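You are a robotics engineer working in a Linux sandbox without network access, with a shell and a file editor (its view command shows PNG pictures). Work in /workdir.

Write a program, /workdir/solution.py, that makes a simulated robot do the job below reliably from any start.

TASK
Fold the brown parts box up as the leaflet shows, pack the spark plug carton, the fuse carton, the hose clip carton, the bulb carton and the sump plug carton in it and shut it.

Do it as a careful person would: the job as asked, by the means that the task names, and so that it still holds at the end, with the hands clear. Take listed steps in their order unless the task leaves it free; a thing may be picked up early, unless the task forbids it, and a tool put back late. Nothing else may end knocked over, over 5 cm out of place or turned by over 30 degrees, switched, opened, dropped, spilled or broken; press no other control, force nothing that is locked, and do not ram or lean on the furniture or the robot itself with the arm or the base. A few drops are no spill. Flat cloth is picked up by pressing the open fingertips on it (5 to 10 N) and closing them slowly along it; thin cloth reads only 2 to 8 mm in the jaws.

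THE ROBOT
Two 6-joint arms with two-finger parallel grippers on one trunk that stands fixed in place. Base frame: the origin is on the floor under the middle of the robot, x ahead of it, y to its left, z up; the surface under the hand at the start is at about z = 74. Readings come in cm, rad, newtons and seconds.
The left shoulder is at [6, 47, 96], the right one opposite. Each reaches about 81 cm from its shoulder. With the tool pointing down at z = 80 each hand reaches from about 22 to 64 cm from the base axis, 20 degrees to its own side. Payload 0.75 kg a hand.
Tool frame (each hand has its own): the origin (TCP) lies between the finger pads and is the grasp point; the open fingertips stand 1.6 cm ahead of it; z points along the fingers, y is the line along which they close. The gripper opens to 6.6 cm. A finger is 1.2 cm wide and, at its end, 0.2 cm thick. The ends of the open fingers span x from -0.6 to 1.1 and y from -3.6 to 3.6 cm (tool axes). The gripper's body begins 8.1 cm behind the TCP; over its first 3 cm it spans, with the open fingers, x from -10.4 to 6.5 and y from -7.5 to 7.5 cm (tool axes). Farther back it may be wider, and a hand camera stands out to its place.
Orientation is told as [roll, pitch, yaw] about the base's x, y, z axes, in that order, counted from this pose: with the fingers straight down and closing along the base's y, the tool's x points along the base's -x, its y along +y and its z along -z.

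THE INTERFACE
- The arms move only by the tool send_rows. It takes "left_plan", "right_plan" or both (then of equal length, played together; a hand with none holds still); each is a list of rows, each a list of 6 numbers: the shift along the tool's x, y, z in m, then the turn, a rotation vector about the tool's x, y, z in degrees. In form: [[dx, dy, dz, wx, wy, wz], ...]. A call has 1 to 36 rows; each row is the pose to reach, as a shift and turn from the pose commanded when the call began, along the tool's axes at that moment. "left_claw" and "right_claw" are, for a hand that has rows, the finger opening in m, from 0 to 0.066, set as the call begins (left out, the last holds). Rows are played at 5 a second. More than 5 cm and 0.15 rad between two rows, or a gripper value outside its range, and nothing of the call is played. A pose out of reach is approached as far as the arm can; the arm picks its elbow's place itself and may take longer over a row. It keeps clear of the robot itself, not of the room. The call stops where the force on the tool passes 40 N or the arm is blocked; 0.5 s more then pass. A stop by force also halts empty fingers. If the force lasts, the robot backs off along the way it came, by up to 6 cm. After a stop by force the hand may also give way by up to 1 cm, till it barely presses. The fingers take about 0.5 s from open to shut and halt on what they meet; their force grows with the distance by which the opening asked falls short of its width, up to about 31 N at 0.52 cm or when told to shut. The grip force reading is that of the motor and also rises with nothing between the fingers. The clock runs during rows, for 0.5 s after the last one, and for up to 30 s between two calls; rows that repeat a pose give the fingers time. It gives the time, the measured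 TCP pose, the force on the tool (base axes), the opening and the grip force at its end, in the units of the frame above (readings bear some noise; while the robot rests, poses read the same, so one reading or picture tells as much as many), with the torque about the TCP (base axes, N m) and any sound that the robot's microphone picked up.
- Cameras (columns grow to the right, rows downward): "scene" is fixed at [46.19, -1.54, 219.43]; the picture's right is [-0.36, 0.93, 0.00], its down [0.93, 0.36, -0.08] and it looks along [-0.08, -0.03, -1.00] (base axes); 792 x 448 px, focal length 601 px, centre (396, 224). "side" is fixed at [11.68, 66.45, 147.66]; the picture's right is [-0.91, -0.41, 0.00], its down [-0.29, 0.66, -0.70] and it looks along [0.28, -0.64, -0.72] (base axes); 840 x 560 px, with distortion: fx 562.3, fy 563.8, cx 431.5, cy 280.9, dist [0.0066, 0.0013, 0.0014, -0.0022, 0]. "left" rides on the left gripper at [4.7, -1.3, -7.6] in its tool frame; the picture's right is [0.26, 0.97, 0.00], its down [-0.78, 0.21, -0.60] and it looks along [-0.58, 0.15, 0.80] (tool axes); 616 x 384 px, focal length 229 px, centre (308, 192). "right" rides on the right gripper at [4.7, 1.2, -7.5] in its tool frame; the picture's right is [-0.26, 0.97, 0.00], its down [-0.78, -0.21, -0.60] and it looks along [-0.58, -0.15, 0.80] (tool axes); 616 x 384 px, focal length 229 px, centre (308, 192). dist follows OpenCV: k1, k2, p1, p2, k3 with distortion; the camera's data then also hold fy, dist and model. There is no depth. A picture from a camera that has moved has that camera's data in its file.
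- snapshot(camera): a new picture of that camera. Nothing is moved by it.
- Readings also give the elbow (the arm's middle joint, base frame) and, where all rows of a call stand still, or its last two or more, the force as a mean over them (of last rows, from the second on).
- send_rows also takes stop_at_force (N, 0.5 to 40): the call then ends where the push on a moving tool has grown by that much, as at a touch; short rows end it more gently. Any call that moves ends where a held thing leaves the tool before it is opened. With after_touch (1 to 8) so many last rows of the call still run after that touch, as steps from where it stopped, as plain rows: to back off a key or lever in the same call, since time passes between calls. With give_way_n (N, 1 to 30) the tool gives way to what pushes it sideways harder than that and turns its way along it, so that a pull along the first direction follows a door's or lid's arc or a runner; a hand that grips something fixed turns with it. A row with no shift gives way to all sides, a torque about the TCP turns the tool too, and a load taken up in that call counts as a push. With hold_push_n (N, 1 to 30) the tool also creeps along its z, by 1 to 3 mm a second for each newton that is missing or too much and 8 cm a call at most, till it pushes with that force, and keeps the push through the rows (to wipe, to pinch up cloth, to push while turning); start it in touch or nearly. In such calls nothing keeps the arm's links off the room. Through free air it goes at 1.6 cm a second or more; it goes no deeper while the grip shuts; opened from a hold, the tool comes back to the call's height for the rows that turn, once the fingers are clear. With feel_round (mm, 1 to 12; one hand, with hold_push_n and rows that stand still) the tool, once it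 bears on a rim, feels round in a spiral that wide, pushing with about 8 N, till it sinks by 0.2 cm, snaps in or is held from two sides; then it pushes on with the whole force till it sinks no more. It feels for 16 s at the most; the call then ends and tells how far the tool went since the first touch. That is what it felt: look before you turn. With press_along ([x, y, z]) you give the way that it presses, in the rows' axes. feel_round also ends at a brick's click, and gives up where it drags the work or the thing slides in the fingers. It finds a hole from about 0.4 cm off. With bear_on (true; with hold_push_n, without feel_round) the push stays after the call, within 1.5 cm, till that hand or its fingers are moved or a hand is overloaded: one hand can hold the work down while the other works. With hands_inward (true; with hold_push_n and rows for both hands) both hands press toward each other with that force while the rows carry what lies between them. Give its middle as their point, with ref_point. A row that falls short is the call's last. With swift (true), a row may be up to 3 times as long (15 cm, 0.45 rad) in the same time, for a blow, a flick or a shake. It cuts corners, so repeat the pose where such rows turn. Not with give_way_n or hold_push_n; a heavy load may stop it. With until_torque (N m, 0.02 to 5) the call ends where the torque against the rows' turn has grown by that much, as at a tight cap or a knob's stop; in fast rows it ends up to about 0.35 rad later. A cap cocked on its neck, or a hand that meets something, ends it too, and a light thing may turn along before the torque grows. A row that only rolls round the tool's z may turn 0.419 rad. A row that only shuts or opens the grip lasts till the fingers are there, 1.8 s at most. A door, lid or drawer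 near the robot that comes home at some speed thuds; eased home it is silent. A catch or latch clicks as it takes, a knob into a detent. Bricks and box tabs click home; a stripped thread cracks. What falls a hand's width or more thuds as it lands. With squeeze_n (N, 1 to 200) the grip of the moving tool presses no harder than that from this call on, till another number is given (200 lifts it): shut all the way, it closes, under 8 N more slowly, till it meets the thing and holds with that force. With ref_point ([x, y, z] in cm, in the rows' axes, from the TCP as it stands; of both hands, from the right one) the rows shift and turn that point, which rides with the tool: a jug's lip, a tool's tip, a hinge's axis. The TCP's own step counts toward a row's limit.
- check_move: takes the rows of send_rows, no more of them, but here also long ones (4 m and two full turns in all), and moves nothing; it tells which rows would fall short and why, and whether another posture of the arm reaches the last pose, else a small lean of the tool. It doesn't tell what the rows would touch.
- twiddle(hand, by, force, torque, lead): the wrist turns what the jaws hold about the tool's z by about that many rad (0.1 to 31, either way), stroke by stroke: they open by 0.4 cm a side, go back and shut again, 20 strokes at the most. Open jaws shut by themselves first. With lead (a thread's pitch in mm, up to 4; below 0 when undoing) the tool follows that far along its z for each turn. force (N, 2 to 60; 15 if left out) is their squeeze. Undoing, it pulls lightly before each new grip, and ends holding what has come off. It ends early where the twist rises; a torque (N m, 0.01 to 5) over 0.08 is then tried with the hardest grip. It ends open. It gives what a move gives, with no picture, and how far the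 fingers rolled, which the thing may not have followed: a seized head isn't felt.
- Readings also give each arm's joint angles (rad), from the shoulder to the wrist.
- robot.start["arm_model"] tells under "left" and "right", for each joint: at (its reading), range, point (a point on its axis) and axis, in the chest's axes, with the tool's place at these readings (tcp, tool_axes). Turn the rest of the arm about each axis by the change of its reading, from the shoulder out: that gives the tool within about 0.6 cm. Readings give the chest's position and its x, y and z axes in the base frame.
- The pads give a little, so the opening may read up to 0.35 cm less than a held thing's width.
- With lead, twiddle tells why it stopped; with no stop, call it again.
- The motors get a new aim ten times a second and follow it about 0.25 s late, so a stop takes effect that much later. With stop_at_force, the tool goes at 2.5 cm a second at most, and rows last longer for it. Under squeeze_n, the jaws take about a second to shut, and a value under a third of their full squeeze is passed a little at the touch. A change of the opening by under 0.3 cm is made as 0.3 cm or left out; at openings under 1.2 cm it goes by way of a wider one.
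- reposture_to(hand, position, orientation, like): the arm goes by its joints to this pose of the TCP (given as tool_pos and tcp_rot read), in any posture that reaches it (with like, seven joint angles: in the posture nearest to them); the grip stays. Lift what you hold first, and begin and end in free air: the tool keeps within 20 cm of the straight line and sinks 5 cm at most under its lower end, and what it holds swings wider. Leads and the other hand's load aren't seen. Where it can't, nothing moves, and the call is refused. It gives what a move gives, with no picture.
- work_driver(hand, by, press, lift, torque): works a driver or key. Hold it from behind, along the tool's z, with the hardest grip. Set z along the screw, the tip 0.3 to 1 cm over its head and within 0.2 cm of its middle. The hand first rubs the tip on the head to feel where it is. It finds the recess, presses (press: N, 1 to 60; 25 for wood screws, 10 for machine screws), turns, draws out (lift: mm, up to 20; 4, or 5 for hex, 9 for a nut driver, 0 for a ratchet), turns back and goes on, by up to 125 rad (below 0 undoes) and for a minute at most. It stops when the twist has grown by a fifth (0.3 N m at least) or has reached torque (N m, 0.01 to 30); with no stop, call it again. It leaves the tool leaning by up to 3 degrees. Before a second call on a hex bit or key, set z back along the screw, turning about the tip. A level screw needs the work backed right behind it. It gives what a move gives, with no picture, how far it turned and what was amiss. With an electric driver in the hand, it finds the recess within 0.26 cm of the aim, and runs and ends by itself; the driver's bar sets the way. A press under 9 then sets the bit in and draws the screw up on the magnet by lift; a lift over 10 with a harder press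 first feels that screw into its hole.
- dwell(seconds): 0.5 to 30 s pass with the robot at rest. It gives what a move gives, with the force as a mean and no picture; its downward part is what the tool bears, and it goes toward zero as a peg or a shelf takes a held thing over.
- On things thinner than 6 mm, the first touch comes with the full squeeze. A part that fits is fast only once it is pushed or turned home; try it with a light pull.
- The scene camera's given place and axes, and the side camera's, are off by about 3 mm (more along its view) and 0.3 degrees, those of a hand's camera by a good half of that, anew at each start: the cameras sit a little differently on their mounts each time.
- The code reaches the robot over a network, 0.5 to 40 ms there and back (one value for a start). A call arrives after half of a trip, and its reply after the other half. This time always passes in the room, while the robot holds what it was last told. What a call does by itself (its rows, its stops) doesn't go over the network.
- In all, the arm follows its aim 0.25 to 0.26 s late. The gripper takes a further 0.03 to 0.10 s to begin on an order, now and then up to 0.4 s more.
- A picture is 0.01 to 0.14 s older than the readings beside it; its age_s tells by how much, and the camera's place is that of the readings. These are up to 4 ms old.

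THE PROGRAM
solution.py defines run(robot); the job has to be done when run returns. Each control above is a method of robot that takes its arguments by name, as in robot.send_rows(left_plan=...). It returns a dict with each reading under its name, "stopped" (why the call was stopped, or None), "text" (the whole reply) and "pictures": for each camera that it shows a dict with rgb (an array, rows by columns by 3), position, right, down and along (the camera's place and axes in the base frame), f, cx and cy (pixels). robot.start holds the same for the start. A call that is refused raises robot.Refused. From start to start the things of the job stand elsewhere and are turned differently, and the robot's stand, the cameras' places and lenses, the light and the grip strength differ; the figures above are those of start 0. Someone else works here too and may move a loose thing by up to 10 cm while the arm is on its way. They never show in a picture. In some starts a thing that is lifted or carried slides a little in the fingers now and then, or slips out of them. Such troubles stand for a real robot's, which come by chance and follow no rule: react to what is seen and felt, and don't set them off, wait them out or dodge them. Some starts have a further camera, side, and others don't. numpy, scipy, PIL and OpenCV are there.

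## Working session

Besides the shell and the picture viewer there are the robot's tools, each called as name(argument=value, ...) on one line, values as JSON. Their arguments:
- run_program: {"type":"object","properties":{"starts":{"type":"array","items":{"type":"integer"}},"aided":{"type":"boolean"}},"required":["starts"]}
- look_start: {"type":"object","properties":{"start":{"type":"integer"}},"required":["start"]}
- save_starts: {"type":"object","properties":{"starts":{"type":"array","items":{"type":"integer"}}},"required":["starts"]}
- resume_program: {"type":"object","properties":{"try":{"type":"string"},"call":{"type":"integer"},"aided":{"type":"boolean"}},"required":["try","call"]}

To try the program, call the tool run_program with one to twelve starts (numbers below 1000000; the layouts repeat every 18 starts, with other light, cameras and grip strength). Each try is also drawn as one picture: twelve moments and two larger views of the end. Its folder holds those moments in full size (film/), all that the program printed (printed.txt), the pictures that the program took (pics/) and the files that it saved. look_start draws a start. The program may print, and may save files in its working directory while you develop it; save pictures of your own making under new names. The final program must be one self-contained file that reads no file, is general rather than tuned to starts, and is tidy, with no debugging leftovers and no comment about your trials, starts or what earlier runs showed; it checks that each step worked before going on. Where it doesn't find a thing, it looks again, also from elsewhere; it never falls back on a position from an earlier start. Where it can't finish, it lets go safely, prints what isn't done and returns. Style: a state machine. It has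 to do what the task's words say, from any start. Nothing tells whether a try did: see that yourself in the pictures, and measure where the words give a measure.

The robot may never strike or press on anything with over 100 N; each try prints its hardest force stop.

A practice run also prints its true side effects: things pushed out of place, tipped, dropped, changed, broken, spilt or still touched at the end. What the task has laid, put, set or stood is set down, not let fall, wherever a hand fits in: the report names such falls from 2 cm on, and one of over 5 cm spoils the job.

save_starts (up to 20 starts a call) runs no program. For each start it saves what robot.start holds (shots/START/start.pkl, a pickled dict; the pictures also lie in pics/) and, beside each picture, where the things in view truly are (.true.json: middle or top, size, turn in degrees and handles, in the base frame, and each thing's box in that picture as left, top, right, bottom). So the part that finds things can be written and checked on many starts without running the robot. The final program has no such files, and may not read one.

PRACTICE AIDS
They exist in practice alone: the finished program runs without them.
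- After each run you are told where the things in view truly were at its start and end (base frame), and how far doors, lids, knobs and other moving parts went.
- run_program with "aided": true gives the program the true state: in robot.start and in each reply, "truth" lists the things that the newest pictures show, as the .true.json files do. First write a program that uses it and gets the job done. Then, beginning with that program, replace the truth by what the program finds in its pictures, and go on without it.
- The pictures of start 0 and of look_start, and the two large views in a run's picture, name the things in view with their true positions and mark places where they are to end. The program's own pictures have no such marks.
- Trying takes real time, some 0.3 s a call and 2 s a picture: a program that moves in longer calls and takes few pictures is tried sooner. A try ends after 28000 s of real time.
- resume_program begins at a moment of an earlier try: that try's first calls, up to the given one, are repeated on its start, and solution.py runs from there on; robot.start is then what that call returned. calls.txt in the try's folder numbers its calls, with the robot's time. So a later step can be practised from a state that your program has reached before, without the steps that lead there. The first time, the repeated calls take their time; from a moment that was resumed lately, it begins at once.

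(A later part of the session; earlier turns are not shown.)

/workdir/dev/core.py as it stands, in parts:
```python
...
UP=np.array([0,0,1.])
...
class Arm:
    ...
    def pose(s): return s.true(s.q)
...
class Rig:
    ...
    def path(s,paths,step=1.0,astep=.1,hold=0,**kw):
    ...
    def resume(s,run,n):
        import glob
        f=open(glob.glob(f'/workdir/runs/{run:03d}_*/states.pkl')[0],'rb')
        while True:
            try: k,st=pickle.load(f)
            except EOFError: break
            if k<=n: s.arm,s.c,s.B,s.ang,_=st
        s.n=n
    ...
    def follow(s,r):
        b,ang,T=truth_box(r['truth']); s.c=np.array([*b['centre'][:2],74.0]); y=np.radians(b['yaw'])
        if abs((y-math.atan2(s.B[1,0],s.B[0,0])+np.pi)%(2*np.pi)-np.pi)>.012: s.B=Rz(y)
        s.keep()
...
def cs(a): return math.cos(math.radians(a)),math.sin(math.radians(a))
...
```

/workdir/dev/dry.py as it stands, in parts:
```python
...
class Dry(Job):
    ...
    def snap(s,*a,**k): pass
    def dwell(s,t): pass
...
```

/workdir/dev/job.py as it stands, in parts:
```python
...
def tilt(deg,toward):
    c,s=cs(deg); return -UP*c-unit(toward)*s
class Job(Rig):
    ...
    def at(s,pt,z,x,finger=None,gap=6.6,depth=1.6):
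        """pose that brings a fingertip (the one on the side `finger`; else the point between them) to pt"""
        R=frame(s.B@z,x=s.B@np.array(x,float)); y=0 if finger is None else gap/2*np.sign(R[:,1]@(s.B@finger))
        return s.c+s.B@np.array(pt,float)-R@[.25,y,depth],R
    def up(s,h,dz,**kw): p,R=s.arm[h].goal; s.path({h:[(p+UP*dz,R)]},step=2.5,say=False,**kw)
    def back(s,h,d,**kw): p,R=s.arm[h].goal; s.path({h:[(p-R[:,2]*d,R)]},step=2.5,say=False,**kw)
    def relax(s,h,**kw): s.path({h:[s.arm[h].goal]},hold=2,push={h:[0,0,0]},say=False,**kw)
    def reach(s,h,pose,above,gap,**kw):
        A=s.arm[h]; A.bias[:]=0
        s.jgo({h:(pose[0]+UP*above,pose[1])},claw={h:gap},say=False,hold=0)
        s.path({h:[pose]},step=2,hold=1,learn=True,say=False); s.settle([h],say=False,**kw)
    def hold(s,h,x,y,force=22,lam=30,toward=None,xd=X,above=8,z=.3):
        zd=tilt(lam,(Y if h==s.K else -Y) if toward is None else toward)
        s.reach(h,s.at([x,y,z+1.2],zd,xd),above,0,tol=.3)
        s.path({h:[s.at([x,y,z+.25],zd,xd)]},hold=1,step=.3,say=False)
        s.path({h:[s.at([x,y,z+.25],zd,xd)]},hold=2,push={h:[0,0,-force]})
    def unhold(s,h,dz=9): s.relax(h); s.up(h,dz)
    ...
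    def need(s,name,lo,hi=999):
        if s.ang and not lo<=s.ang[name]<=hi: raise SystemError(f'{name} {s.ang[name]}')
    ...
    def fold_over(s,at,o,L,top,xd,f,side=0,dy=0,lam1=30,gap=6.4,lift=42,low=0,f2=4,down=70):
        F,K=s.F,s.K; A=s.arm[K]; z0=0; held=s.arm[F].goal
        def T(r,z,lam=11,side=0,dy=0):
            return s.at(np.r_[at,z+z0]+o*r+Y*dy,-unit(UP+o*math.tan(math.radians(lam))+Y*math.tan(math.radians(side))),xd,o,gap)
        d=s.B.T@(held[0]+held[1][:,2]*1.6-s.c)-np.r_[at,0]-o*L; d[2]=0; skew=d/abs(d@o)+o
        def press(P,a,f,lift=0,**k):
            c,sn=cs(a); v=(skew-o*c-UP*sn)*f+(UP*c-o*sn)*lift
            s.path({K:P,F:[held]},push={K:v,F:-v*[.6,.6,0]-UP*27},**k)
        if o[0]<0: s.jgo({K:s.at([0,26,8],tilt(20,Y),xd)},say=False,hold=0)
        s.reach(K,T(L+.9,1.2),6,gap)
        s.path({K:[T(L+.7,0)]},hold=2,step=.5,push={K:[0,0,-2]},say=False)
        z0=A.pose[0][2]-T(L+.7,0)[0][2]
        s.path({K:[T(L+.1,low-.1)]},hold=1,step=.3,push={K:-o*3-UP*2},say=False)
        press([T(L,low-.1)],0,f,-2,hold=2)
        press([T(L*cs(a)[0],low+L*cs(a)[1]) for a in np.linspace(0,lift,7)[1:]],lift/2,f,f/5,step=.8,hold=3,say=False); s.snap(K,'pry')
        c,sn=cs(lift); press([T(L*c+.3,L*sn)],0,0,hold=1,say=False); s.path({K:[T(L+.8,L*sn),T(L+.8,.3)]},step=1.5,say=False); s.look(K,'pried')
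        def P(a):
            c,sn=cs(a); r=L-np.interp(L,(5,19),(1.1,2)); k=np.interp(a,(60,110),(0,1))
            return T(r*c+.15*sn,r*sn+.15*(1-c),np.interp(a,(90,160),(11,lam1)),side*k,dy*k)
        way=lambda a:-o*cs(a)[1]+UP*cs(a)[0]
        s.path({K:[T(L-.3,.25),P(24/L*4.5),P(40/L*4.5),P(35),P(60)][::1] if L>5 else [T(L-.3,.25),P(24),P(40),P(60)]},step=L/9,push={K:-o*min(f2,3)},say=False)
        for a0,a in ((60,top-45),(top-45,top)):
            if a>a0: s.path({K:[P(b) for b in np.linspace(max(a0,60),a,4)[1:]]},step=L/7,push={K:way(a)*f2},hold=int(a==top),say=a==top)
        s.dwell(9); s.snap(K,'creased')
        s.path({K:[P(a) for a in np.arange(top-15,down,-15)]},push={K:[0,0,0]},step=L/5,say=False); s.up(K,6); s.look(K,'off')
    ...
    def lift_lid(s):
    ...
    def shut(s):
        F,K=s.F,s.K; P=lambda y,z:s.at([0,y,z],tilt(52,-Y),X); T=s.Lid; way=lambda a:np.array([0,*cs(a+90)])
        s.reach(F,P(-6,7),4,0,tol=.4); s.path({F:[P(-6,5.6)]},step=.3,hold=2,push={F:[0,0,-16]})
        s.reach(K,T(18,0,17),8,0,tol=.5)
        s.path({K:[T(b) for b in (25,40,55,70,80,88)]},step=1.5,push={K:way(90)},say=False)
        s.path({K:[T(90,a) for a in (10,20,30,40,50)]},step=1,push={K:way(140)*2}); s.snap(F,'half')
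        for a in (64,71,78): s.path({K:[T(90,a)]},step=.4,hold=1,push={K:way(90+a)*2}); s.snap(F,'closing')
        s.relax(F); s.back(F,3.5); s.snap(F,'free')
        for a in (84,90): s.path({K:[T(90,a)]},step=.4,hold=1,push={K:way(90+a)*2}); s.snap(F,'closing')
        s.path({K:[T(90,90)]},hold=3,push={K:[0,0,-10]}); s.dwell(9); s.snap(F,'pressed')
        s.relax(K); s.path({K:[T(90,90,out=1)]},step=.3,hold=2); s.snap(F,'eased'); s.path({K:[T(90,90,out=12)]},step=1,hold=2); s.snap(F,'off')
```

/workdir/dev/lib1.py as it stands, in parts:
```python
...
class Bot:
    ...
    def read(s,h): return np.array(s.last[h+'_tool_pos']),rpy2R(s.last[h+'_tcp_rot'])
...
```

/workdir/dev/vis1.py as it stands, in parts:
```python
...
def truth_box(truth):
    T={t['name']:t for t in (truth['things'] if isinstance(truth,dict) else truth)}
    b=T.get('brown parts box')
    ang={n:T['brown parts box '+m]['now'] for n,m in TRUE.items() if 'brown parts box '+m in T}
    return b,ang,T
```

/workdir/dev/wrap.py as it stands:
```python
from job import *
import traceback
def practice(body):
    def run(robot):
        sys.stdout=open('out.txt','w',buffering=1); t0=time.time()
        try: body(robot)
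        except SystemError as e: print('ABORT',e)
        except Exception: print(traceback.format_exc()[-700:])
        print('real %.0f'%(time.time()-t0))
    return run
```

```bash
cd /workdir; cat > solution.py <<'E'
import sys; sys.path.insert(0,'/workdir/dev')
from wrap import *
@practice
def run(robot):
    g=Job(robot); g.resume(36,265); F,K=g.F,g.K; s=g; A=s.arm[K]; o=Y; at=(0,26.49); L=4.51
    for lam,dn,f in ((11,1,5),(11,12,5),(30,1,5),(30,12,5),(45,12,5),(5,12,5)):
        z0=0; gap=6
        T=lambda r,z:s.at(np.r_[at,z+z0]+o*r,tilt(lam,o),X,o,gap)
        s.reach(K,T(L+.9,1.2),3,gap)
        s.path({K:[T(L+.7,0)]},hold=2,step=.5,push={K:[0,0,-3]},say=False)
        z0=A.pose[0][2]-T(L+.7,0)[0][2]
        s.path({K:[T(L+.4,0)]},hold=1,step=.3,push={K:-UP*dn},say=False)
        s.path({K:[T(L,0)]},hold=3,step=.3,push={K:-o*(f+dn*.35)-UP*dn},say=False)
        out=[]
        for z in (0,.3,.6,.9,1.2):
            if z: s.path({K:[T(L,z)]},step=.1,push={K:-o*f},say=False)
            r=s.snap(K,'t',False); a=truth_box(r['truth'])[1].get('flap',-9)
            p,R=A.pose; t=s.B.T@(p-T(L,0)[0]); out.append(f'{a:.1f} ({t[1]:.2f} {t[2]:.2f} F{(s.B.T@A.F)[1]:.0f})')
            if t[1]<-.5 and a<1: break
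        print(lam,dn,'z0 %.2f'%z0,*out); s.relax(K); s.path({K:[T(L+1,2)]},say=False); s.follow(r)
E
```

```text
(no output)
```

resume_program(try="036_start2", call=265, aided=true)

```text
start 2: the program ran to its end; ended at 561 s after 108 calls; force stops 0; side effects: kit box lid is still touched; picture: runs/046_start2/film.png
truly, at the start (base frame, cm): brown parts box middle [41.0, 2.0, 74.1], turned 172.0 degrees; spark plug carton middle [27.0, 41.8, 75.1], turned 19.0 degrees; brown parts box inside top [40.9, 1.8, 74.3], turned 172.0 degrees; fuse carton middle [42.8, 44.6, 75.0], turned 35.0 degrees; hose clip carton middle [54.2, 31.7, 75.2], turned 151.0 degrees; bulb carton middle [44.2, -41.0, 75.1], turned -85.0 degrees; sump plug carton middle [33.6, -35.9, 75.1], turned 161.0 degrees; brown parts box back wall middle [39.5, -8.0, 74.1], turned to -0.0 degrees (shut 90.0, open 0.0); brown parts box right back ear middle [26.9, -6.1, 74.1], turned to 0.0 degrees (shut 90.0, open 0.0); brown parts box right side middle [28.3, 3.8, 74.1], turned to 0.0 degrees (shut 90.0, open 0.0); brown parts box lid middle [38.2, -17.5, 74.1], turned to -0.0 degrees (shut 90.0, open 0.0); brown parts box right lid wing middle [26.5, -16.1, 74.1], turned to 0.0 degrees (shut 90.0, open 0.0); brown parts box inner wall middle [43.3, 17.8, 74.1], turned to -0.0 degrees (shut 90.0, open 0.0); brown parts box right front ear middle [29.7, 13.7, 74.1], turned to -0.0 degrees (shut 90.0, open 0.0); brown parts box wall top middle [42.9, 14.9, 74.1], turned to -0.0 degrees (shut 90.0, open 0.0); brown parts box left back ear middle [52.2, -9.8, 74.1], turned to 0.0 degrees (shut 90.0, open 0.0)
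truly, at the end (base frame, cm): brown parts box middle [40.5, 4.4, 74.2], turned -179.0 degrees; spark plug carton middle [27.0, 41.8, 75.1], turned 19.0 degrees; brown parts box inside top [40.5, 4.3, 74.3], turned -179.0 degrees; fuse carton middle [42.8, 44.6, 75.0], turned 35.0 degrees; hose clip carton middle [54.2, 31.7, 75.2], turned 151.0 degrees; bulb carton middle [44.2, -41.0, 75.1], turned -85.0 degrees; sump plug carton middle [33.6, -35.9, 75.1], turned 161.0 degrees; brown parts box lid flap middle [41.2, -24.3, 74.1], turned to 0.0 degrees (shut 90.0, open 0.0); brown parts box lid middle [41.0, -15.2, 74.1], turned to 0.1 degrees (shut 90.0, open 0.0); brown parts box back wall middle [40.8, -5.6, 74.1], turned to -0.1 degrees (shut 90.0, open 0.0); brown parts box right back ear middle [33.5, -2.4, 76.8], turned to 97.3 degrees (shut 90.0, open 0.0); brown parts box left lid wing middle [52.7, -15.2, 74.2], turned to 0.2 degrees (shut 90.0, open 0.0); brown parts box right lid wing middle [29.3, -15.8, 74.2], turned to 0.2 degrees (shut 90.0, open 0.0); brown parts box left side middle [50.7, 4.7, 76.8], turned to 90.7 degrees (shut 90.0, open 0.0); brown parts box right side middle [30.4, 4.2, 76.8], turned to 90.1 degrees (shut 90.0, open 0.0); brown parts box inner wall middle [40.4, 11.1, 76.8], turned to 87.1 degrees (shut 90.0, open 0.0)
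truly, parts that move: brown parts box back wall turns from 90 (shut) to 0 (open) degrees: -0 at the start, -0.1 to -0 on the way, -0.1 at the end; brown parts box right back ear turns from 90 (shut) to 0 (open) degrees: 0 at the start, 0 to 97.4 on the way, 97.3 at the end; brown parts box right side turns from 90 (shut) to 0 (open) degrees: 0 at the start, 0 to 90.1 on the way, 90.1 at the end; brown parts box lid turns from 90 (shut) to 0 (open) degrees: -0 at the start, -0 to 0.1 on the way, 0.1 at the end; brown parts box right lid wing turns from 90 (shut) to 0 (open) degrees: 0 at the start, 0 to 0.2 on the way, 0.2 at the end; brown parts box inner wall turns from 90 (shut) to 0 (open) degrees: -0 at the start, -0 to 87.1 on the way, 87.1 at the end; brown parts box right front ear turns from 90 (shut) to 0 (open) degrees: -0 at the start, -0 to -0 on the way, -0 at the end; brown parts box wall top turns from 90 (shut) to 0 (open) degrees: -0 at the start, -0 to -0 on the way, -0 at the end
```

```bash
cd /workdir; cat runs/046_start2/out.txt
```

```text
11 1 z0 0.14 -0.0 (-0.19 0.02 F10) 1.5 (-0.17 0.17 F9) 5.7 (-0.19 0.48 F8) 8.3 (-0.21 0.67 F9) 12.0 (-0.24 0.96 F7)
11 12 z0 0.11 0.0 (-0.09 0.05 F16) 0.4 (-0.18 0.07 F8) 4.3 (-0.23 0.36 F10) 7.2 (-0.24 0.58 F8) 11.4 (-0.27 0.92 F8)
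30 1 z0 0.19 0.0 (-0.12 0.16 F10) 0.0 (-0.12 0.19 F9) 2.7 (-0.18 0.43 F8) 6.6 (-0.20 0.73 F9) 10.4 (-0.26 1.06 F8)
30 12 z0 0.24 -0.0 (-0.19 -0.02 F15) 1.4 (-0.21 0.13 F10) 4.5 (-0.19 0.37 F11) 7.9 (-0.23 0.64 F9) 0.0 (-1.95 1.36 F-1)
45 12 z0 0.21 0.0 (-0.08 0.04 F15) 0.0 (-0.08 0.12 F10) 2.3 (-0.09 0.39 F10) 6.0 (-0.14 0.70 F8) 9.9 (-0.16 0.97 F6)
5 12 z0 0.09 -0.0 (-0.26 -0.01 F14) 0.4 (-0.24 0.03 F9) 4.4 (-0.24 0.33 F8) 8.8 (-0.25 0.70 F7) 12.0 (-0.30 0.97 F7)
real 193
```

```bash
cd /workdir; cat > solution.py <<'E'
import sys; sys.path.insert(0,'/workdir/dev')
from wrap import *
@practice
def run(robot):
    g=Job(robot); g.resume(36,265); F,K=g.F,g.K; s=g; A=s.arm[K]; L=4.51
    for name,o,at,xd in (('wing+',X,(9.69,19.8),-Y),('flap',Y,(0,26.49),X),('wing-',-X,(-9.69,19.8),-Y)):
      if name=='wing-': s.up(K,6); s.jgo({K:s.at([0,26,9],tilt(20,Y),xd)},say=False,hold=0)
      for lam,dn,f in ((7,3,4),(7,3,7)):
        z0=0; gap=6
        T=lambda r,z:s.at(np.r_[at,z+z0]+o*r,tilt(lam,o),xd,o,gap)
        s.reach(K,T(L+.8,1.2),4,gap)
        s.path({K:[T(L+.7,0)]},hold=2,step=.5,push={K:[0,0,-3]},say=False)
        z0=A.pose[0][2]-T(L+.7,0)[0][2]
        s.path({K:[T(L,0)]},hold=3,step=.3,push={K:-o*(f+dn*.35)-UP*dn},say=False)
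        out=[]
        for b in (0,6,12,18,24,30):
            c,sn=cs(b)
            if b: s.path({K:[T(L*c,L*sn)]},step=.15,push={K:-(o*c+UP*sn)*f+(UP*c-o*sn)*min(b/7,2)},say=False)
            r=s.snap(K,'t',False); a=truth_box(r['truth'])[1].get(name,-9)
            p,R=A.pose; t=s.B.T@(p-T(0,0)[0]); Fb=s.B.T@A.F; out.append(f'{a:.1f} (r{np.hypot(t@o,t[2]):.2f} dz{t[2]-L*cs(a)[1]:.2f} F{Fb@o:.0f},{Fb[2]:.0f})')
            if a<b-9: break
        print(name,f,'z0 %.2f'%z0,*out); s.relax(K); s.path({K:[T(L+.6,2.5)]},say=False); s.follow(r)
        if a>20: break
E
```

```text
(no output)
```

resume_program(try="036_start2", call=265, aided=true)

```text
start 2: the program ran to its end; ended at 566 s after 101 calls; force stops 0; side effects: kit box lid is still touched; picture: runs/047_start2/film.png
truly, at the start (base frame, cm): brown parts box middle [41.0, 2.0, 74.1], turned 172.0 degrees; spark plug carton middle [27.0, 41.8, 75.1], turned 19.0 degrees; brown parts box inside top [40.9, 1.8, 74.3], turned 172.0 degrees; fuse carton middle [42.8, 44.6, 75.0], turned 35.0 degrees; hose clip carton middle [54.2, 31.7, 75.2], turned 151.0 degrees; bulb carton middle [44.2, -41.0, 75.1], turned -85.0 degrees; sump plug carton middle [33.6, -35.9, 75.1], turned 161.0 degrees; brown parts box back wall middle [39.5, -8.0, 74.1], turned to -0.0 degrees (shut 90.0, open 0.0); brown parts box right back ear middle [26.9, -6.1, 74.1], turned to 0.0 degrees (shut 90.0, open 0.0); brown parts box right side middle [28.3, 3.8, 74.1], turned to 0.0 degrees (shut 90.0, open 0.0); brown parts box lid middle [38.2, -17.5, 74.1], turned to -0.0 degrees (shut 90.0, open 0.0); brown parts box right lid wing middle [26.5, -16.1, 74.1], turned to 0.0 degrees (shut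 90.0, open 0.0); brown parts box inner wall middle [43.3, 17.8, 74.1], turned to -0.0 degrees (shut 90.0, open 0.0); brown parts box right front ear middle [29.7, 13.7, 74.1], turned to -0.0 degrees (shut 90.0, open 0.0); brown parts box wall top middle [42.9, 14.9, 74.1], turned to -0.0 degrees (shut 90.0, open 0.0); brown parts box left back ear middle [52.2, -9.8, 74.1], turned to 0.0 degrees (shut 90.0, open 0.0)
truly, at the end (base frame, cm): brown parts box middle [40.4, 4.5, 74.2], turned -178.0 degrees; spark plug carton middle [27.0, 41.8, 75.1], turned 19.0 degrees; brown parts box inside top [40.4, 4.4, 74.3], turned -178.0 degrees; fuse carton middle [42.8, 44.6, 75.0], turned 35.0 degrees; hose clip carton middle [54.2, 31.7, 75.2], turned 151.0 degrees; bulb carton middle [44.2, -41.0, 75.1], turned -85.0 degrees; sump plug carton middle [33.6, -35.9, 75.1], turned 161.0 degrees; brown parts box left lid wing middle [52.9, -14.9, 74.5], turned to 9.1 degrees (shut 90.0, open 0.0); brown parts box lid middle [41.3, -15.1, 74.1], turned to 0.1 degrees (shut 90.0, open 0.0); brown parts box back wall middle [40.8, -5.5, 74.1], turned to -0.1 degrees (shut 90.0, open 0.0); brown parts box right back ear middle [33.5, -2.5, 76.8], turned to 97.3 degrees (shut 90.0, open 0.0); brown parts box right lid wing middle [29.6, -15.9, 74.2], turned to 0.2 degrees (shut 90.0, open 0.0); brown parts box lid flap middle [41.6, -24.2, 74.5], turned to 8.5 degrees (shut 90.0, open 0.0); brown parts box left side middle [50.5, 5.0, 76.8], turned to 90.7 degrees (shut 90.0, open 0.0); brown parts box right side middle [30.3, 4.1, 76.8], turned to 90.1 degrees (shut 90.0, open 0.0); brown parts box inner wall middle [40.1, 11.2, 76.8], turned to 87.1 degrees (shut 90.0, open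 0.0)
truly, parts that move: brown parts box back wall turns from 90 (shut) to 0 (open) degrees: -0 at the start, -0.1 to -0 on the way, -0.1 at the end; brown parts box right back ear turns from 90 (shut) to 0 (open) degrees: 0 at the start, 0 to 97.4 on the way, 97.3 at the end; brown parts box right side turns from 90 (shut) to 0 (open) degrees: 0 at the start, 0 to 90.1 on the way, 90.1 at the end; brown parts box lid turns from 90 (shut) to 0 (open) degrees: -0 at the start, -0 to 0.1 on the way, 0.1 at the end; brown parts box right lid wing turns from 90 (shut) to 0 (open) degrees: 0 at the start, 0 to 10.8 on the way, 0.2 at the end; brown parts box inner wall turns from 90 (shut) to 0 (open) degrees: -0 at the start, -0 to 87.1 on the way, 87.1 at the end; brown parts box right front ear turns from 90 (shut) to 0 (open) degrees: -0 at the start, -0 to -0 on the way, -0 at the end; brown parts box wall top turns from 90 (shut) to 0 (open) degrees: -0 at the start, -0 to -0 on the way, -0 at the end
```

```bash
cd /workdir; cat runs/047_start2/out.txt
```

```text
wing+ 4 z0 0.08 0.2 (r4.34 dz0.03 F8,3) 5.2 (r4.33 dz0.00 F6,-4) 10.2 (r4.36 dz0.09 F6,-4) 0.1 (r3.41 dz1.74 F0,-1)
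wing+ 7 z0 0.08 0.1 (r4.08 dz0.04 F11,3) 4.9 (r3.83 dz-0.00 F8,-3) 10.8 (r3.85 dz0.01 F8,-4) 0.1 (r2.72 dz1.73 F0,-2)
flap 4 z0 0.11 0.0 (r4.31 dz0.02 F8,7) 3.3 (r4.30 dz0.02 F7,-3) 8.7 (r4.32 dz-0.00 F8,-3) -0.0 (r3.30 dz1.50 F-1,-2)
flap 7 z0 0.11 -0.0 (r4.22 dz0.05 F14,4) 3.2 (r4.17 dz0.02 F11,-3) 8.9 (r4.22 dz0.03 F11,-3) 14.4 (r4.20 dz0.03 F11,-4) 20.8 (r4.25 dz-0.00 F11,-2) 28.1 (r4.26 dz0.00 F11,-1)
wing- 4 z0 0.12 0.3 (r4.42 dz-0.07 F11,-0) 6.1 (r4.41 dz-0.07 F10,-3) 13.0 (r4.44 dz-0.04 F11,-2) 0.1 (r3.08 dz1.40 F4,-2)
wing- 7 z0 0.09 0.1 (r4.37 dz-0.01 F14,-1) 7.0 (r4.34 dz0.02 F15,-2) 12.4 (r4.33 dz-0.00 F12,-2) 17.4 (r4.33 dz0.04 F15,-2) 23.7 (r4.31 dz0.01 F15,-2) 29.4 (r4.36 dz0.00 F14,-1)
real 197
```

```bash
cd /workdir/dev; python3 - <<'E'
s=open('job.py').read()
a="        press([T(L*cs(a)[0],low+L*cs(a)[1]) for a in np.linspace(0,lift,7)[1:]],lift/2,f,f/5,step=.8,hold=3,say=False); s.snap(K,'pry')\n"
assert a in s
s=s.replace(a,"""        for a0,a,st in ((0,10,.16),(10,22,.16),(22,lift,.4)): press([T(L*cs(b)[0],L*cs(b)[1]) for b in ((a0+a)/2,a)],a*.8,f*(1-a0/90),2,step=st,hold=3*(a==lift),say=False)
        s.snap(K,'pry')
""")
s=s.replace("def T(r,z,lam=11,side=0,dy=0):","def T(r,z,lam=7,side=0,dy=0):").replace("(90,160),(11,lam1)),side*k","(90,160),(7,lam1)),side*k").replace("[T(L+.8,L*sn),T(L+.8,.3)]","[T(L+.5,L*sn),T(L+.5,.3)]")
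open('job.py','w').write(s)
E
cd ..; cat > solution.py <<'E'
import sys; sys.path.insert(0,'/workdir/dev')
from wrap import *
@practice
def run(robot):
    g=Job(robot); g.resume(44,285); F,K=g.F,g.K; s=g
    for sg in (-1,): g.fold_over((sg*9.69,19.8),sg*X,4.51,139,-Y,10,side=28,dy=2.5,lam1=10); g.need('wing'+'+-'[sg<0],60)
    g.fold_over((0,26.49),Y,4.51,135,X,10,down=55); g.need('flap',60)
    g.unhold(F); g.hold(F,0,0,lam=22)
    g.lift_lid(); g.need('back',30)
    g.unhold(F); g.follow(g.snap(F,'open')); g.shut()
E
```

```text
(no output)
```

resume_program(try="044_start2", call=285, aided=true)

```text
start 2: the program ran to its end; ended at 676 s after 105 calls; force stops 0; side effects: none; picture: runs/048_start2/film.png
truly, at the start (base frame, cm): brown parts box middle [41.0, 2.0, 74.1], turned 172.0 degrees; spark plug carton middle [27.0, 41.8, 75.1], turned 19.0 degrees; brown parts box inside top [40.9, 1.8, 74.3], turned 172.0 degrees; fuse carton middle [42.8, 44.6, 75.0], turned 35.0 degrees; hose clip carton middle [54.2, 31.7, 75.2], turned 151.0 degrees; bulb carton middle [44.2, -41.0, 75.1], turned -85.0 degrees; sump plug carton middle [33.6, -35.9, 75.1], turned 161.0 degrees; brown parts box back wall middle [39.5, -8.0, 74.1], turned to -0.0 degrees (shut 90.0, open 0.0); brown parts box right back ear middle [26.9, -6.1, 74.1], turned to 0.0 degrees (shut 90.0, open 0.0); brown parts box right side middle [28.3, 3.8, 74.1], turned to 0.0 degrees (shut 90.0, open 0.0); brown parts box lid middle [38.2, -17.5, 74.1], turned to -0.0 degrees (shut 90.0, open 0.0); brown parts box right lid wing middle [26.5, -16.1, 74.1], turned to 0.0 degrees (shut 90.0, open 0.0); brown parts box inner wall middle [43.3, 17.8, 74.1],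 turned to -0.0 degrees (shut 90.0, open 0.0); brown parts box right front ear middle [29.7, 13.7, 74.1], turned to -0.0 degrees (shut 90.0, open 0.0); brown parts box wall top middle [42.9, 14.9, 74.1], turned to -0.0 degrees (shut 90.0, open 0.0); brown parts box left back ear middle [52.2, -9.8, 74.1], turned to 0.0 degrees (shut 90.0, open 0.0)
truly, at the end (base frame, cm): brown parts box middle [41.1, 4.0, 74.1], turned -177.0 degrees; spark plug carton middle [27.0, 41.8, 75.1], turned 19.0 degrees; brown parts box inside top [41.1, 3.8, 74.3], turned -177.0 degrees; fuse carton middle [42.8, 44.6, 75.0], turned 35.0 degrees; hose clip carton middle [54.2, 31.7, 75.2], turned 151.0 degrees; bulb carton middle [44.2, -41.0, 75.1], turned -85.0 degrees; sump plug carton middle [33.6, -35.9, 75.1], turned 161.0 degrees; brown parts box wall top middle [40.7, 11.1, 79.4], turned to 93.4 degrees (shut 90.0, open 0.0); brown parts box lid flap middle [40.7, 10.3, 86.8], turned to -7.5 degrees (shut 90.0, open 0.0); brown parts box front wall middle [40.7, 11.4, 76.8], turned to 89.5 degrees (shut 90.0, open 0.0); brown parts box inner wall middle [40.7, 10.7, 76.8], turned to 85.8 degrees (shut 90.0, open 0.0); brown parts box lid middle [41.2, 2.3, 82.5], turned to 68.9 degrees (shut 90.0, open 0.0); brown parts box right lid wing middle [31.4, 2.9, 80.9], turned to 88.1 degrees (shut 90.0, open 0.0); brown parts box left lid wing middle [50.8, 4.0, 80.9], turned to 88.8 degrees (shut 90.0, open 0.0); brown parts box right side middle [31.0, 3.4, 76.8], turned to 90.0 degrees (shut 90.0, open 0.0); brown parts box left side middle [51.2, 4.6, 76.8], turned to 90.6 degrees (shut 90.0, open 0.0)
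truly, parts that move: brown parts box back wall turns from 90 (shut) to 0 (open) degrees: -0 at the start, -0.1 to 91 on the way, 87.1 at the end; brown parts box right back ear turns from 90 (shut) to 0 (open) degrees: 0 at the start, 0 to 97.4 on the way, 97.2 at the end; brown parts box right side turns from 90 (shut) to 0 (open) degrees: 0 at the start, 0 to 90.1 on the way, 90 at the end; brown parts box lid turns from 90 (shut) to 0 (open) degrees: -0 at the start, -0.1 to 94.4 on the way, 68.9 at the end; brown parts box right lid wing turns from 90 (shut) to 0 (open) degrees: 0 at the start, 0 to 147.8 on the way, 88.1 at the end; brown parts box inner wall turns from 90 (shut) to 0 (open) degrees: -0 at the start, -0 to 87.3 on the way, 85.8 at the end; brown parts box right front ear turns from 90 (shut) to 0 (open) degrees: -0 at the start, -0 to -0 on the way, -0 at the end; brown parts box wall top turns from 90 (shut) to 0 (open) degrees: -0 at the start, -0 to 95 on the way, 93.4 at the end
```

```bash
cd /workdir; cat runs/048_start2/out.txt
```

```text
(294) r -10.9 19.5 0.5 off 0.14 -0.28 0.19 F -14 7 0 g6.6
(294) l -0.1 15.9 0.6 off -0.30 -0.05 0.02 F 9 2 29 g0.0
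[298] pry 40.5 4.3 -179 0 inner=87 side+=90 side-=91 bear+=97 wing+=88 wing-=4
[301] pried  
    fit 59 90 0.39 40.73 4.18 73.68 -178.9
(304) r -3.9 21.8 3.1 off 0.14 -0.52 0.09 F -4 -2 1 g6.4
[306] creased  wing-=146
[309] off  wing-=87
    fit 82 121 0.29 40.79 4.23 73.69 -178.9
(316) r 0.1 27.6 0.5 off 0.11 -0.26 0.14 F 0 18 6 g6.6
(316) l -0.2 15.8 0.5 off -0.36 -0.11 -0.04 F -2 -10 31 g0.0
[320] pry  flap=45
[323] pried  flap=19
    fit 48 78 0.53 40.89 4.25 72.54 -178.9
(326) r 0.4 20.8 3.8 off 0.35 -0.43 -0.14 F 0 2 2 g6.4
[328] creased  flap=142
[331] off  flap=84 bear-=96
    fit 56 105 0.34 40.40 4.38 74.19 -178.6
(338) l -0.0 0.1 0.5 off -0.01 0.13 -0.10 F 1 1 24 g0.0
(343) r -0.0 25.9 2.2 off -0.03 -0.11 0.06 F 0 -2 1 g0.2
(344) r 0.1 21.2 13.3 off 0.06 -0.31 0.06 F 1 1 -4 g0.2
[346] pry 40.6 4.2 -179 0 front=90 top=92 back=30 lid=10
[349] pried  lid=-0
(353) r 0.1 5.0 15.7 off 0.12 -0.03 0.01 F 2 3 1 g0.0
[355] up 40.6 4.3 -178 0 back=91 lid=14
[358] off  back=44
[361] open  
(364) l 0.2 -6.4 5.6 off 0.16 -0.36 0.01 F 5 -6 22 g0.0
(368) r 0.4 -0.4 11.9 off 0.38 0.14 -0.41 F 2 5 2 g0.0
[369] half  back=91 lid=51 wing-=89
(370) r 0.3 -1.7 10.2 off 0.26 0.28 0.05 F 7 12 7 g0.0
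[371] closing  top=94 lid=62
(372) r -0.2 -2.0 10.2 off -0.22 0.46 1.21 F 10 18 16 g0.0
[373] closing 41.1 4.6 -178 0 
(374) r -0.8 -2.4 10.1 off -0.79 0.41 2.40 F 11 21 22 g0.0
[375] closing 41.7 5.0 -177 0 inner=85
[378] free 41.5 5.4 -176 0 back=86 lid=76 flap=26
(379) r -0.2 -2.8 6.8 off -0.17 0.22 0.15 F 1 3 4 g0.0
[380] closing 41.2 4.7 -176 0 back=88 lid=86 flap=-25
(381) r -0.1 -2.9 5.7 off -0.13 0.14 0.15 F 3 4 4 g0.0
[382] closing 41.1 4.6 -176 0 lid=91 flap=-44
(383) r -0.1 -2.8 5.4 off -0.11 0.28 -0.16 F 2 4 12 g0.0
[385] pressed  lid=94 flap=-56
(387) r -0.1 -3.1 6.9 off -0.07 -0.06 0.35 F -3 -3 -1 g0.0
[388] eased 41.1 4.0 -176 0 lid=87 flap=-20
(389) r 0.3 -3.0 17.3 off 0.28 0.09 -0.23 F 2 3 -1 g0.0
[390] off 41.1 4.0 -177 0 lid=69 flap=-8
real 327
```

```bash
cd /workdir; sed -i 's/skew=d\/abs(d@o)+o/skew=0/' dev/job.py; cat > solution.py <<'E'
import sys; sys.path.insert(0,'/workdir/dev')
from wrap import *
@practice
def run(robot):
    g=Job(robot); g.resume(48,369); F,K=g.F,g.K; s=g; T=s.Lid; way=lambda a:np.array([0,*cs(a+90)])
    u=lambda a:np.array([0,*cs(a)])
    def N(a,f,r=2.7): return s.at(np.array([0,7.42,5.42])+13.8*u(90+a)+r*u(90+a+f)+.3*u(a+f),tilt(58,-Y),X)
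    s.relax(F); s.back(F,3); s.path({F:[N(50,55)]},say=False)
    s.path({F:[N(50,84),N(50,108)]},step=.5,push={F:Y*1.5}); s.snap(F,'nudge')
    for a in (58,66,74): s.path({K:[T(90,a)],F:[N(a,110)]},step=.4,hold=1,push={K:way(90+a)*3}); s.snap(F,'closing')
    s.path({K:[T(90,80)]},step=.4,hold=1); s.snap(F,'closing')
    s.relax(F); s.back(F,3.5); s.snap(F,'free')
    for a in (85,90): s.path({K:[T(90,a)]},step=.4,hold=1,push={K:way(90+a)*3}); s.snap(F,'closing')
    s.path({K:[T(90,90)]},hold=3,push={K:[0,-1.5,-10]}); s.dwell(9); s.snap(F,'pressed')
    s.relax(K); s.path({K:[T(90,90,out=1)]},step=.3,hold=2); s.snap(F,'eased'); s.path({K:[T(90,90,out=12)]},step=1,hold=2); s.snap(F,'off'); s.snap(K,'off')
E
```

```text
(no output)
```

resume_program(try="048_start2", call=369, aided=true)

```text
start 2: the program ran to its end; ended at 683 s after 29 calls; force stops 0; side effects: none; picture: runs/049_start2/film.png
truly, at the start (base frame, cm): brown parts box middle [41.0, 2.0, 74.1], turned 172.0 degrees; spark plug carton middle [27.0, 41.8, 75.1], turned 19.0 degrees; brown parts box inside top [40.9, 1.8, 74.3], turned 172.0 degrees; fuse carton middle [42.8, 44.6, 75.0], turned 35.0 degrees; hose clip carton middle [54.2, 31.7, 75.2], turned 151.0 degrees; bulb carton middle [44.2, -41.0, 75.1], turned -85.0 degrees; sump plug carton middle [33.6, -35.9, 75.1], turned 161.0 degrees; brown parts box back wall middle [39.5, -8.0, 74.1], turned to -0.0 degrees (shut 90.0, open 0.0); brown parts box right back ear middle [26.9, -6.1, 74.1], turned to 0.0 degrees (shut 90.0, open 0.0); brown parts box right side middle [28.3, 3.8, 74.1], turned to 0.0 degrees (shut 90.0, open 0.0); brown parts box lid middle [38.2, -17.5, 74.1], turned to -0.0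 degrees (shut 90.0, open 0.0); brown parts box right lid wing middle [26.5, -16.1, 74.1], turned to 0.0 degrees (shut 90.0, open 0.0); brown parts box inner wall middle [43.3, 17.8, 74.1], turned to -0.0 degrees (shut 90.0, open 0.0); brown parts box right front ear middle [29.7, 13.7, 74.1], turned to -0.0 degrees (shut 90.0, open 0.0); brown parts box wall top middle [42.9, 14.9, 74.1], turned to -0.0 degrees (shut 90.0, open 0.0); brown parts box left back ear middle [52.2, -9.8, 74.1], turned to 0.0 degrees (shut 90.0, open 0.0)
truly, at the end (base frame, cm): brown parts box middle [41.0, 4.0, 74.1], turned -177.0 degrees; spark plug carton middle [27.0, 41.8, 75.1], turned 19.0 degrees; brown parts box inside top [41.0, 3.9, 74.3], turned -177.0 degrees; fuse carton middle [42.8, 44.6, 75.0], turned 35.0 degrees; hose clip carton middle [54.2, 31.7, 75.2], turned 151.0 degrees; bulb carton middle [44.2, -41.0, 75.1], turned -85.0 degrees; sump plug carton middle [33.6, -35.9, 75.1], turned 161.0 degrees; brown parts box wall top middle [40.7, 11.1, 79.4], turned to 91.7 degrees (shut 90.0, open 0.0); brown parts box front wall middle [40.7, 11.5, 76.8], turned to 89.5 degrees (shut 90.0, open 0.0); brown parts box lid flap middle [40.7, 10.3, 77.3], turned to 88.3 degrees (shut 90.0, open 0.0); brown parts box inner wall middle [40.7, 10.8, 76.8], turned to 87.5 degrees (shut 90.0, open 0.0); brown parts box lid middle [41.0, 3.4, 79.5], turned to 91.5 degrees (shut 90.0, open 0.0); brown parts box right lid wing middle [31.3, 3.3, 77.5], turned to 88.1 degrees (shut 90.0, open 0.0); brown parts box right side middle [30.9, 3.6, 76.8], turned to 90.0 degrees (shut 90.0, open 0.0); brown parts box left lid wing middle [50.8, 4.2, 77.5], turned to 88.2 degrees (shut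 90.0, open 0.0); brown parts box left side middle [51.1, 4.5, 76.8], turned to 90.6 degrees (shut 90.0, open 0.0)
truly, parts that move: brown parts box back wall turns from 90 (shut) to 0 (open) degrees: -0 at the start, -0.1 to 90.7 on the way, 88.1 at the end; brown parts box right back ear turns from 90 (shut) to 0 (open) degrees: 0 at the start, 0 to 97.4 on the way, 97.2 at the end; brown parts box right side turns from 90 (shut) to 0 (open) degrees: 0 at the start, 0 to 90.1 on the way, 90 at the end; brown parts box lid turns from 90 (shut) to 0 (open) degrees: -0 at the start, -0.1 to 92.1 on the way, 91.5 at the end; brown parts box right lid wing turns from 90 (shut) to 0 (open) degrees: 0 at the start, 0 to 88.1 on the way, 88.1 at the end; brown parts box inner wall turns from 90 (shut) to 0 (open) degrees: -0 at the start, -0 to 87.5 on the way, 87.5 at the end; brown parts box right front ear turns from 90 (shut) to 0 (open) degrees: -0 at the start, -0 to -0 on the way, -0 at the end; brown parts box wall top turns from 90 (shut) to 0 (open) degrees: -0 at the start, -0 to 93.2 on the way, 91.7 at the end
```

```bash
cd /workdir; cat runs/049_start2/out.txt
```

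```text
(373) l -0.2 -5.4 10.9 off -0.22 -0.93 -0.98 F 0 -6 -0 g0.0
[374] nudge 41.0 5.1 -178 0 front=90 top=92 inner=87 back=91 lid=46 flap=110 bear-=96 wing+=88 wing-=88
(375) r 0.1 -1.6 11.8 off 0.08 -0.19 0.69 F 1 5 8 g0.0
(375) l 0.2 -5.4 9.5 off 0.20 -0.27 -0.67 F -2 -1 -0 g0.0
[376] closing 41.0 5.5 -178 0 lid=51 flap=121 side+=90
(377) r 0.1 -2.4 10.5 off 0.14 -0.34 0.72 F 3 2 8 g0.0
(377) l 0.3 -5.8 7.8 off 0.32 -0.09 -0.55 F -2 -0 -0 g0.0
[378] closing 40.9 5.5 -177 0 lid=60 flap=123
(379) r 0.5 -2.5 7.9 off 0.46 0.12 -0.52 F 2 4 1 g0.0
(379) l 0.3 -5.9 6.4 off 0.29 0.08 -0.10 F -1 -2 0 g0.0
[380] closing 40.7 4.3 -177 0 lid=76 flap=118 side-=91
(381) r 0.1 -2.5 6.9 off 0.14 0.38 -0.52 F 3 6 3 g0.0
[382] closing 41.0 3.8 -177 0 lid=84 flap=101
[385] free 40.9 3.7 -177 0 flap=95
(386) r 0.4 -2.8 5.9 off 0.42 0.25 -0.63 F 4 3 3 g0.0
[387] closing  lid=89 flap=91
(388) r 0.4 -2.8 5.2 off 0.37 0.24 -0.40 F 3 5 4 g0.0
[389] closing 40.9 3.8 -177 0 lid=92 flap=88
(390) r 0.3 -3.0 5.2 off 0.25 0.12 -0.40 F 1 2 10 g0.0
[392] pressed 41.0 3.9 -177 0 
(394) r 0.3 -3.1 6.4 off 0.31 0.01 -0.15 F -1 -0 -2 g0.0
[395] eased 41.0 4.0 -177 0 back=88
(396) r 0.4 -3.0 17.4 off 0.36 0.03 -0.17 F 4 4 -1 g0.0
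[397] off  
[398] off  
real 67
```

```bash
cd /workdir/dev; python3 - <<'E'
s=open('job.py').read()
i=s.index("        s.path({K:[T(90,a) for a in (10,20,30,40,50)]}")
s=s[:i]+'''        s.path({K:[T(90,a) for a in (10,20,30,40,50)]},step=1,push={K:-UP*2},say=False); s.snap(F,'half')
        u=lambda a:np.array([0,*cs(a)])
        def N(a,f,r=3): return s.at(np.array([0,7.42,5.42])+13.8*u(90+a)+r*u(90+a+f)+.3*u(a+f),tilt(58,-Y),X)
        s.relax(F); s.back(F,3); s.path({F:[N(50,60)]},step=2,say=False)
        s.path({F:[N(50,84),N(50,106)]},step=.6,push={F:Y}); s.snap(F,'nudge')
        s.path({K:[T(90,a) for a in (58,66,74)],F:[N(58,108),N(66,108,2.7),N(74,108,2.3)]},step=.5,hold=1,push={K:-UP*2.5}); s.snap(F,'closing')
        s.path({K:[T(90,80)]},step=.4,hold=1,say=False); s.relax(F); s.back(F,3.5); s.snap(F,'free')
        s.path({K:[T(90,90)]},step=.4,hold=1); s.snap(F,'closing')
        s.path({K:[T(90,90)]},hold=3,push={K:[0,-1,-7]}); s.dwell(9); s.snap(F,'pressed')
        s.relax(K); s.path({K:[T(90,90,out=12)]},step=1,hold=2,say=False); s.snap(F,'off'); s.dwell(30); s.snap(K,'later')
'''
open('job.py','w').write(s)
E
cd ..; cat > solution.py <<'E'
import sys; sys.path.insert(0,'/workdir/dev')
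from wrap import *
@practice
def run(robot):
    g=Job(robot); g.resume(38,319); F,K=g.F,g.K; s=g
    g.fold_over((0,26.49),Y,4.51,148,X,9,down=55); g.need('flap',60)
    g.unhold(F); g.hold(F,0,0,lam=22)
    g.lift_lid(); g.need('back',30)
    g.unhold(F); g.follow(g.snap(F,'open')); g.shut()
E
```

```text
(no output)
```

resume_program(try="038_start2", call=319, aided=true)

```text
start 2: the program ran to its end; ended at 718 s after 81 calls; force stops 0; side effects: none; picture: runs/050_start2/film.png
truly, at the start (base frame, cm): brown parts box middle [41.0, 2.0, 74.1], turned 172.0 degrees; spark plug carton middle [27.0, 41.8, 75.1], turned 19.0 degrees; brown parts box inside top [40.9, 1.8, 74.3], turned 172.0 degrees; fuse carton middle [42.8, 44.6, 75.0], turned 35.0 degrees; hose clip carton middle [54.2, 31.7, 75.2], turned 151.0 degrees; bulb carton middle [44.2, -41.0, 75.1], turned -85.0 degrees; sump plug carton middle [33.6, -35.9, 75.1], turned 161.0 degrees; brown parts box back wall middle [39.5, -8.0, 74.1], turned to -0.0 degrees (shut 90.0, open 0.0); brown parts box right back ear middle [26.9, -6.1, 74.1], turned to 0.0 degrees (shut 90.0, open 0.0); brown parts box right side middle [28.3, 3.8, 74.1], turned to 0.0 degrees (shut 90.0, open 0.0); brown parts box lid middle [38.2, -17.5, 74.1], turned to -0.0 degrees (shut 90.0, open 0.0); brown parts box right lid wing middle [26.5, -16.1, 74.1], turned to 0.0 degrees (shut 90.0, open 0.0); brown parts box inner wall middle [43.3, 17.8, 74.1], turned to -0.0 degrees (shut 90.0, open 0.0); brown parts box right front ear middle [29.7, 13.7, 74.1], turned to -0.0 degrees (shut 90.0, open 0.0); brown parts box wall top middle [42.9, 14.9, 74.1], turned to -0.0 degrees (shut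 90.0, open 0.0); brown parts box left back ear middle [52.2, -9.8, 74.1], turned to 0.0 degrees (shut 90.0, open 0.0)
truly, at the end (base frame, cm): brown parts box middle [40.9, 4.8, 74.1], turned -177.0 degrees; spark plug carton middle [27.0, 41.8, 75.1], turned 19.0 degrees; brown parts box inside top [40.9, 4.6, 74.3], turned -177.0 degrees; fuse carton middle [42.8, 44.6, 75.0], turned 35.0 degrees; hose clip carton middle [54.2, 31.7, 75.2], turned 151.0 degrees; bulb carton middle [44.2, -41.0, 75.1], turned -85.0 degrees; sump plug carton middle [33.6, -35.9, 75.1], turned 161.0 degrees; brown parts box wall top middle [40.5, 11.8, 79.4], turned to 92.2 degrees (shut 90.0, open 0.0); brown parts box front wall middle [40.5, 12.2, 76.8], turned to 89.5 degrees (shut 90.0, open 0.0); brown parts box lid flap middle [41.1, -0.3, 90.9], turned to 91.0 degrees (shut 90.0, open 0.0); brown parts box inner wall middle [40.5, 11.5, 76.8], turned to 87.0 degrees (shut 90.0, open 0.0); brown parts box lid middle [41.3, -4.2, 84.9], turned to 54.8 degrees (shut 90.0, open 0.0); brown parts box left lid wing middle [50.5, -1.8, 84.7], turned to 102.7 degrees (shut 90.0, open 0.0); brown parts box right lid wing middle [31.8, -2.7, 84.7], turned to 97.7 degrees (shut 90.0, open 0.0); brown parts box right side middle [30.7, 4.2, 76.8], turned to 90.0 degrees (shut 90.0, open 0.0); brown parts box left side middle [51.0, 5.3, 76.8], turned to 90.6 degrees (shut 90.0, open 0.0)
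truly, parts that move: brown parts box back wall turns from 90 (shut) to 0 (open) degrees: -0 at the start, -0.1 to 90.7 on the way, 90.7 at the end; brown parts box right back ear turns from 90 (shut) to 0 (open) degrees: 0 at the start, 0 to 97.3 on the way, 97.2 at the end; brown parts box right side turns from 90 (shut) to 0 (open) degrees: 0 at the start, 0 to 90.1 on the way, 90 at the end; brown parts box lid turns from 90 (shut) to 0 (open) degrees: -0 at the start, -0.1 to 92.1 on the way, 54.8 at the end; brown parts box right lid wing turns from 90 (shut) to 0 (open) degrees: 0 at the start, 0 to 97.9 on the way, 97.7 at the end; brown parts box inner wall turns from 90 (shut) to 0 (open) degrees: -0 at the start, -0 to 87.3 on the way, 87 at the end; brown parts box right front ear turns from 90 (shut) to 0 (open) degrees: -0 at the start, -0 to -0 on the way, -0 at the end; brown parts box wall top turns from 90 (shut) to 0 (open) degrees: -0 at the start, -0 to 93.5 on the way, 92.2 at the end
```

```bash
cd /workdir; cat runs/050_start2/out.txt
```

```text
(326) r 0.2 27.6 0.5 off 0.17 -0.27 0.11 F 2 16 8 g6.6
(326) l -0.1 15.8 0.5 off -0.30 -0.11 -0.00 F -1 -8 30 g0.0
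[330] pry 40.5 4.3 -179 0 flap=42 side+=90 side-=91 bear+=97 bear-=96 wing+=98 wing-=103
[333] pried  flap=17
    fit 47 74 0.21 40.53 4.36 73.78 -178.6
(336) r 0.3 20.6 3.4 off 0.30 -0.20 -0.22 F 1 3 4 g6.4
[338] creased  flap=153
[341] off  flap=91
    fit 52 104 0.47 40.44 4.35 74.34 -178.5
(349) l 0.1 -0.1 0.5 off 0.10 -0.06 -0.03 F 1 2 20 g0.0
(353) r 0.1 26.0 2.0 off 0.08 -0.04 -0.10 F -0 -3 2 g0.2
(354) r 0.1 21.3 13.1 off 0.14 -0.17 -0.16 F 2 3 -2 g0.2
[356] pry 40.6 4.2 -179 0 front=90 top=92 inner=87 lid=11 flap=85
[359] pried  lid=0 flap=91
(363) r 0.1 5.0 15.5 off 0.08 0.00 -0.18 F 2 4 0 g0.0
[365] up 40.7 4.4 -178 0 back=91 lid=14
[368] off  back=44
[371] open 40.7 4.3 -178 0 
(374) l 0.3 -6.3 5.6 off 0.35 -0.32 0.01 F 6 -7 23 g0.0
[379] half  back=91 lid=50
(383) l 0.2 -4.7 11.5 off 0.24 -0.02 -0.20 F 2 -3 1 g0.0
[384] nudge 40.7 4.5 -178 0 flap=113
(385) r -0.1 -2.1 7.7 off -0.08 0.50 -0.72 F 3 4 2 g0.0
(385) l 0.3 -6.2 6.7 off 0.32 -0.10 -0.19 F -1 -1 2 g0.0
[386] closing 40.9 4.3 -177 0 lid=77
[390] free 40.9 4.0 -177 0 lid=84 flap=95
(391) r -0.0 -2.7 5.2 off -0.03 0.40 -0.37 F 4 5 3 g0.0
[392] closing  lid=92 flap=91
(393) r -0.1 -2.9 5.2 off -0.06 0.22 -0.38 F -1 3 7 g0.0
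[395] pressed 41.0 4.2 -177 0 
[398] off 40.9 4.8 -177 0 lid=55
[400] later  
real 208
```

```bash
cd /workdir; sed -i 's/4.51,148,X,9,down=55/4.51,126,X,9,down=50/' solution.py; sed -i 's/s.path({F:\[N(50,60)\]},step=2/s.path({F:[N(50,50)]},step=2/' dev/job.py
```

```text
(no output)
```

resume_program(try="038_start2", call=319, aided=true)

```text
start 2: the program ran to its end; ended at 716 s after 80 calls; force stops 0; side effects: none; picture: runs/051_start2/film.png
truly, at the start (base frame, cm): brown parts box middle [41.0, 2.0, 74.1], turned 172.0 degrees; spark plug carton middle [27.0, 41.8, 75.1], turned 19.0 degrees; brown parts box inside top [40.9, 1.8, 74.3], turned 172.0 degrees; fuse carton middle [42.8, 44.6, 75.0], turned 35.0 degrees; hose clip carton middle [54.2, 31.7, 75.2], turned 151.0 degrees; bulb carton middle [44.2, -41.0, 75.1], turned -85.0 degrees; sump plug carton middle [33.6, -35.9, 75.1], turned 161.0 degrees; brown parts box back wall middle [39.5, -8.0, 74.1], turned to -0.0 degrees (shut 90.0, open 0.0); brown parts box right back ear middle [26.9, -6.1, 74.1], turned to 0.0 degrees (shut 90.0, open 0.0); brown parts box right side middle [28.3, 3.8, 74.1], turned to 0.0 degrees (shut 90.0, open 0.0); brown parts box lid middle [38.2, -17.5, 74.1], turned to -0.0 degrees (shut 90.0, open 0.0); brown parts box right lid wing middle [26.5, -16.1, 74.1], turned to 0.0 degrees (shut 90.0, open 0.0); brown parts box inner wall middle [43.3, 17.8, 74.1], turned to -0.0 degrees (shut 90.0, open 0.0); brown parts box right front ear middle [29.7, 13.7, 74.1], turned to -0.0 degrees (shut 90.0, open 0.0); brown parts box wall top middle [42.9, 14.9, 74.1], turned to -0.0 degrees (shut 90.0, open 0.0); brown parts box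 left back ear middle [52.2, -9.8, 74.1], turned to 0.0 degrees (shut 90.0, open 0.0)
truly, at the end (base frame, cm): brown parts box middle [40.9, 4.7, 74.1], turned -176.0 degrees; spark plug carton middle [27.0, 41.8, 75.1], turned 19.0 degrees; brown parts box inside top [41.0, 4.5, 74.3], turned -176.0 degrees; fuse carton middle [42.8, 44.6, 75.0], turned 35.0 degrees; hose clip carton middle [54.2, 31.7, 75.2], turned 151.0 degrees; bulb carton middle [44.2, -41.0, 75.1], turned -85.0 degrees; sump plug carton middle [33.6, -35.9, 75.1], turned 161.0 degrees; brown parts box wall top middle [40.4, 11.7, 79.4], turned to 91.4 degrees (shut 90.0, open 0.0); brown parts box front wall middle [40.4, 12.1, 76.8], turned to 89.5 degrees (shut 90.0, open 0.0); brown parts box inner wall middle [40.4, 11.4, 76.8], turned to 87.8 degrees (shut 90.0, open 0.0); brown parts box lid flap middle [40.5, 10.9, 77.0], turned to 86.9 degrees (shut 90.0, open 0.0); brown parts box lid middle [41.0, 4.0, 79.3], turned to 93.0 degrees (shut 90.0, open 0.0); brown parts box left lid wing middle [50.2, 5.0, 77.3], turned to 102.7 degrees (shut 90.0, open 0.0); brown parts box right lid wing middle [31.6, 3.6, 77.3], turned to 97.7 degrees (shut 90.0, open 0.0); brown parts box left side middle [51.0, 5.4, 76.8], turned to 90.6 degrees (shut 90.0, open 0.0); brown parts box right side middle [30.8, 3.9, 76.8], turned to 90.0 degrees (shut 90.0, open 0.0)
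truly, parts that move: brown parts box back wall turns from 90 (shut) to 0 (open) degrees: -0 at the start, -0.1 to 90.7 on the way, 90.4 at the end; brown parts box right back ear turns from 90 (shut) to 0 (open) degrees: 0 at the start, 0 to 97.3 on the way, 97.2 at the end; brown parts box right side turns from 90 (shut) to 0 (open) degrees: 0 at the start, 0 to 90.1 on the way, 90 at the end; brown parts box lid turns from 90 (shut) to 0 (open) degrees: -0 at the start, -0.1 to 93 on the way, 93 at the end; brown parts box right lid wing turns from 90 (shut) to 0 (open) degrees: 0 at the start, 0 to 97.9 on the way, 97.7 at the end; brown parts box inner wall turns from 90 (shut) to 0 (open) degrees: -0 at the start, -0 to 87.8 on the way, 87.8 at the end; brown parts box right front ear turns from 90 (shut) to 0 (open) degrees: -0 at the start, -0 to -0 on the way, -0 at the end; brown parts box wall top turns from 90 (shut) to 0 (open) degrees: -0 at the start, -0 to 93.2 on the way, 91.4 at the end
```

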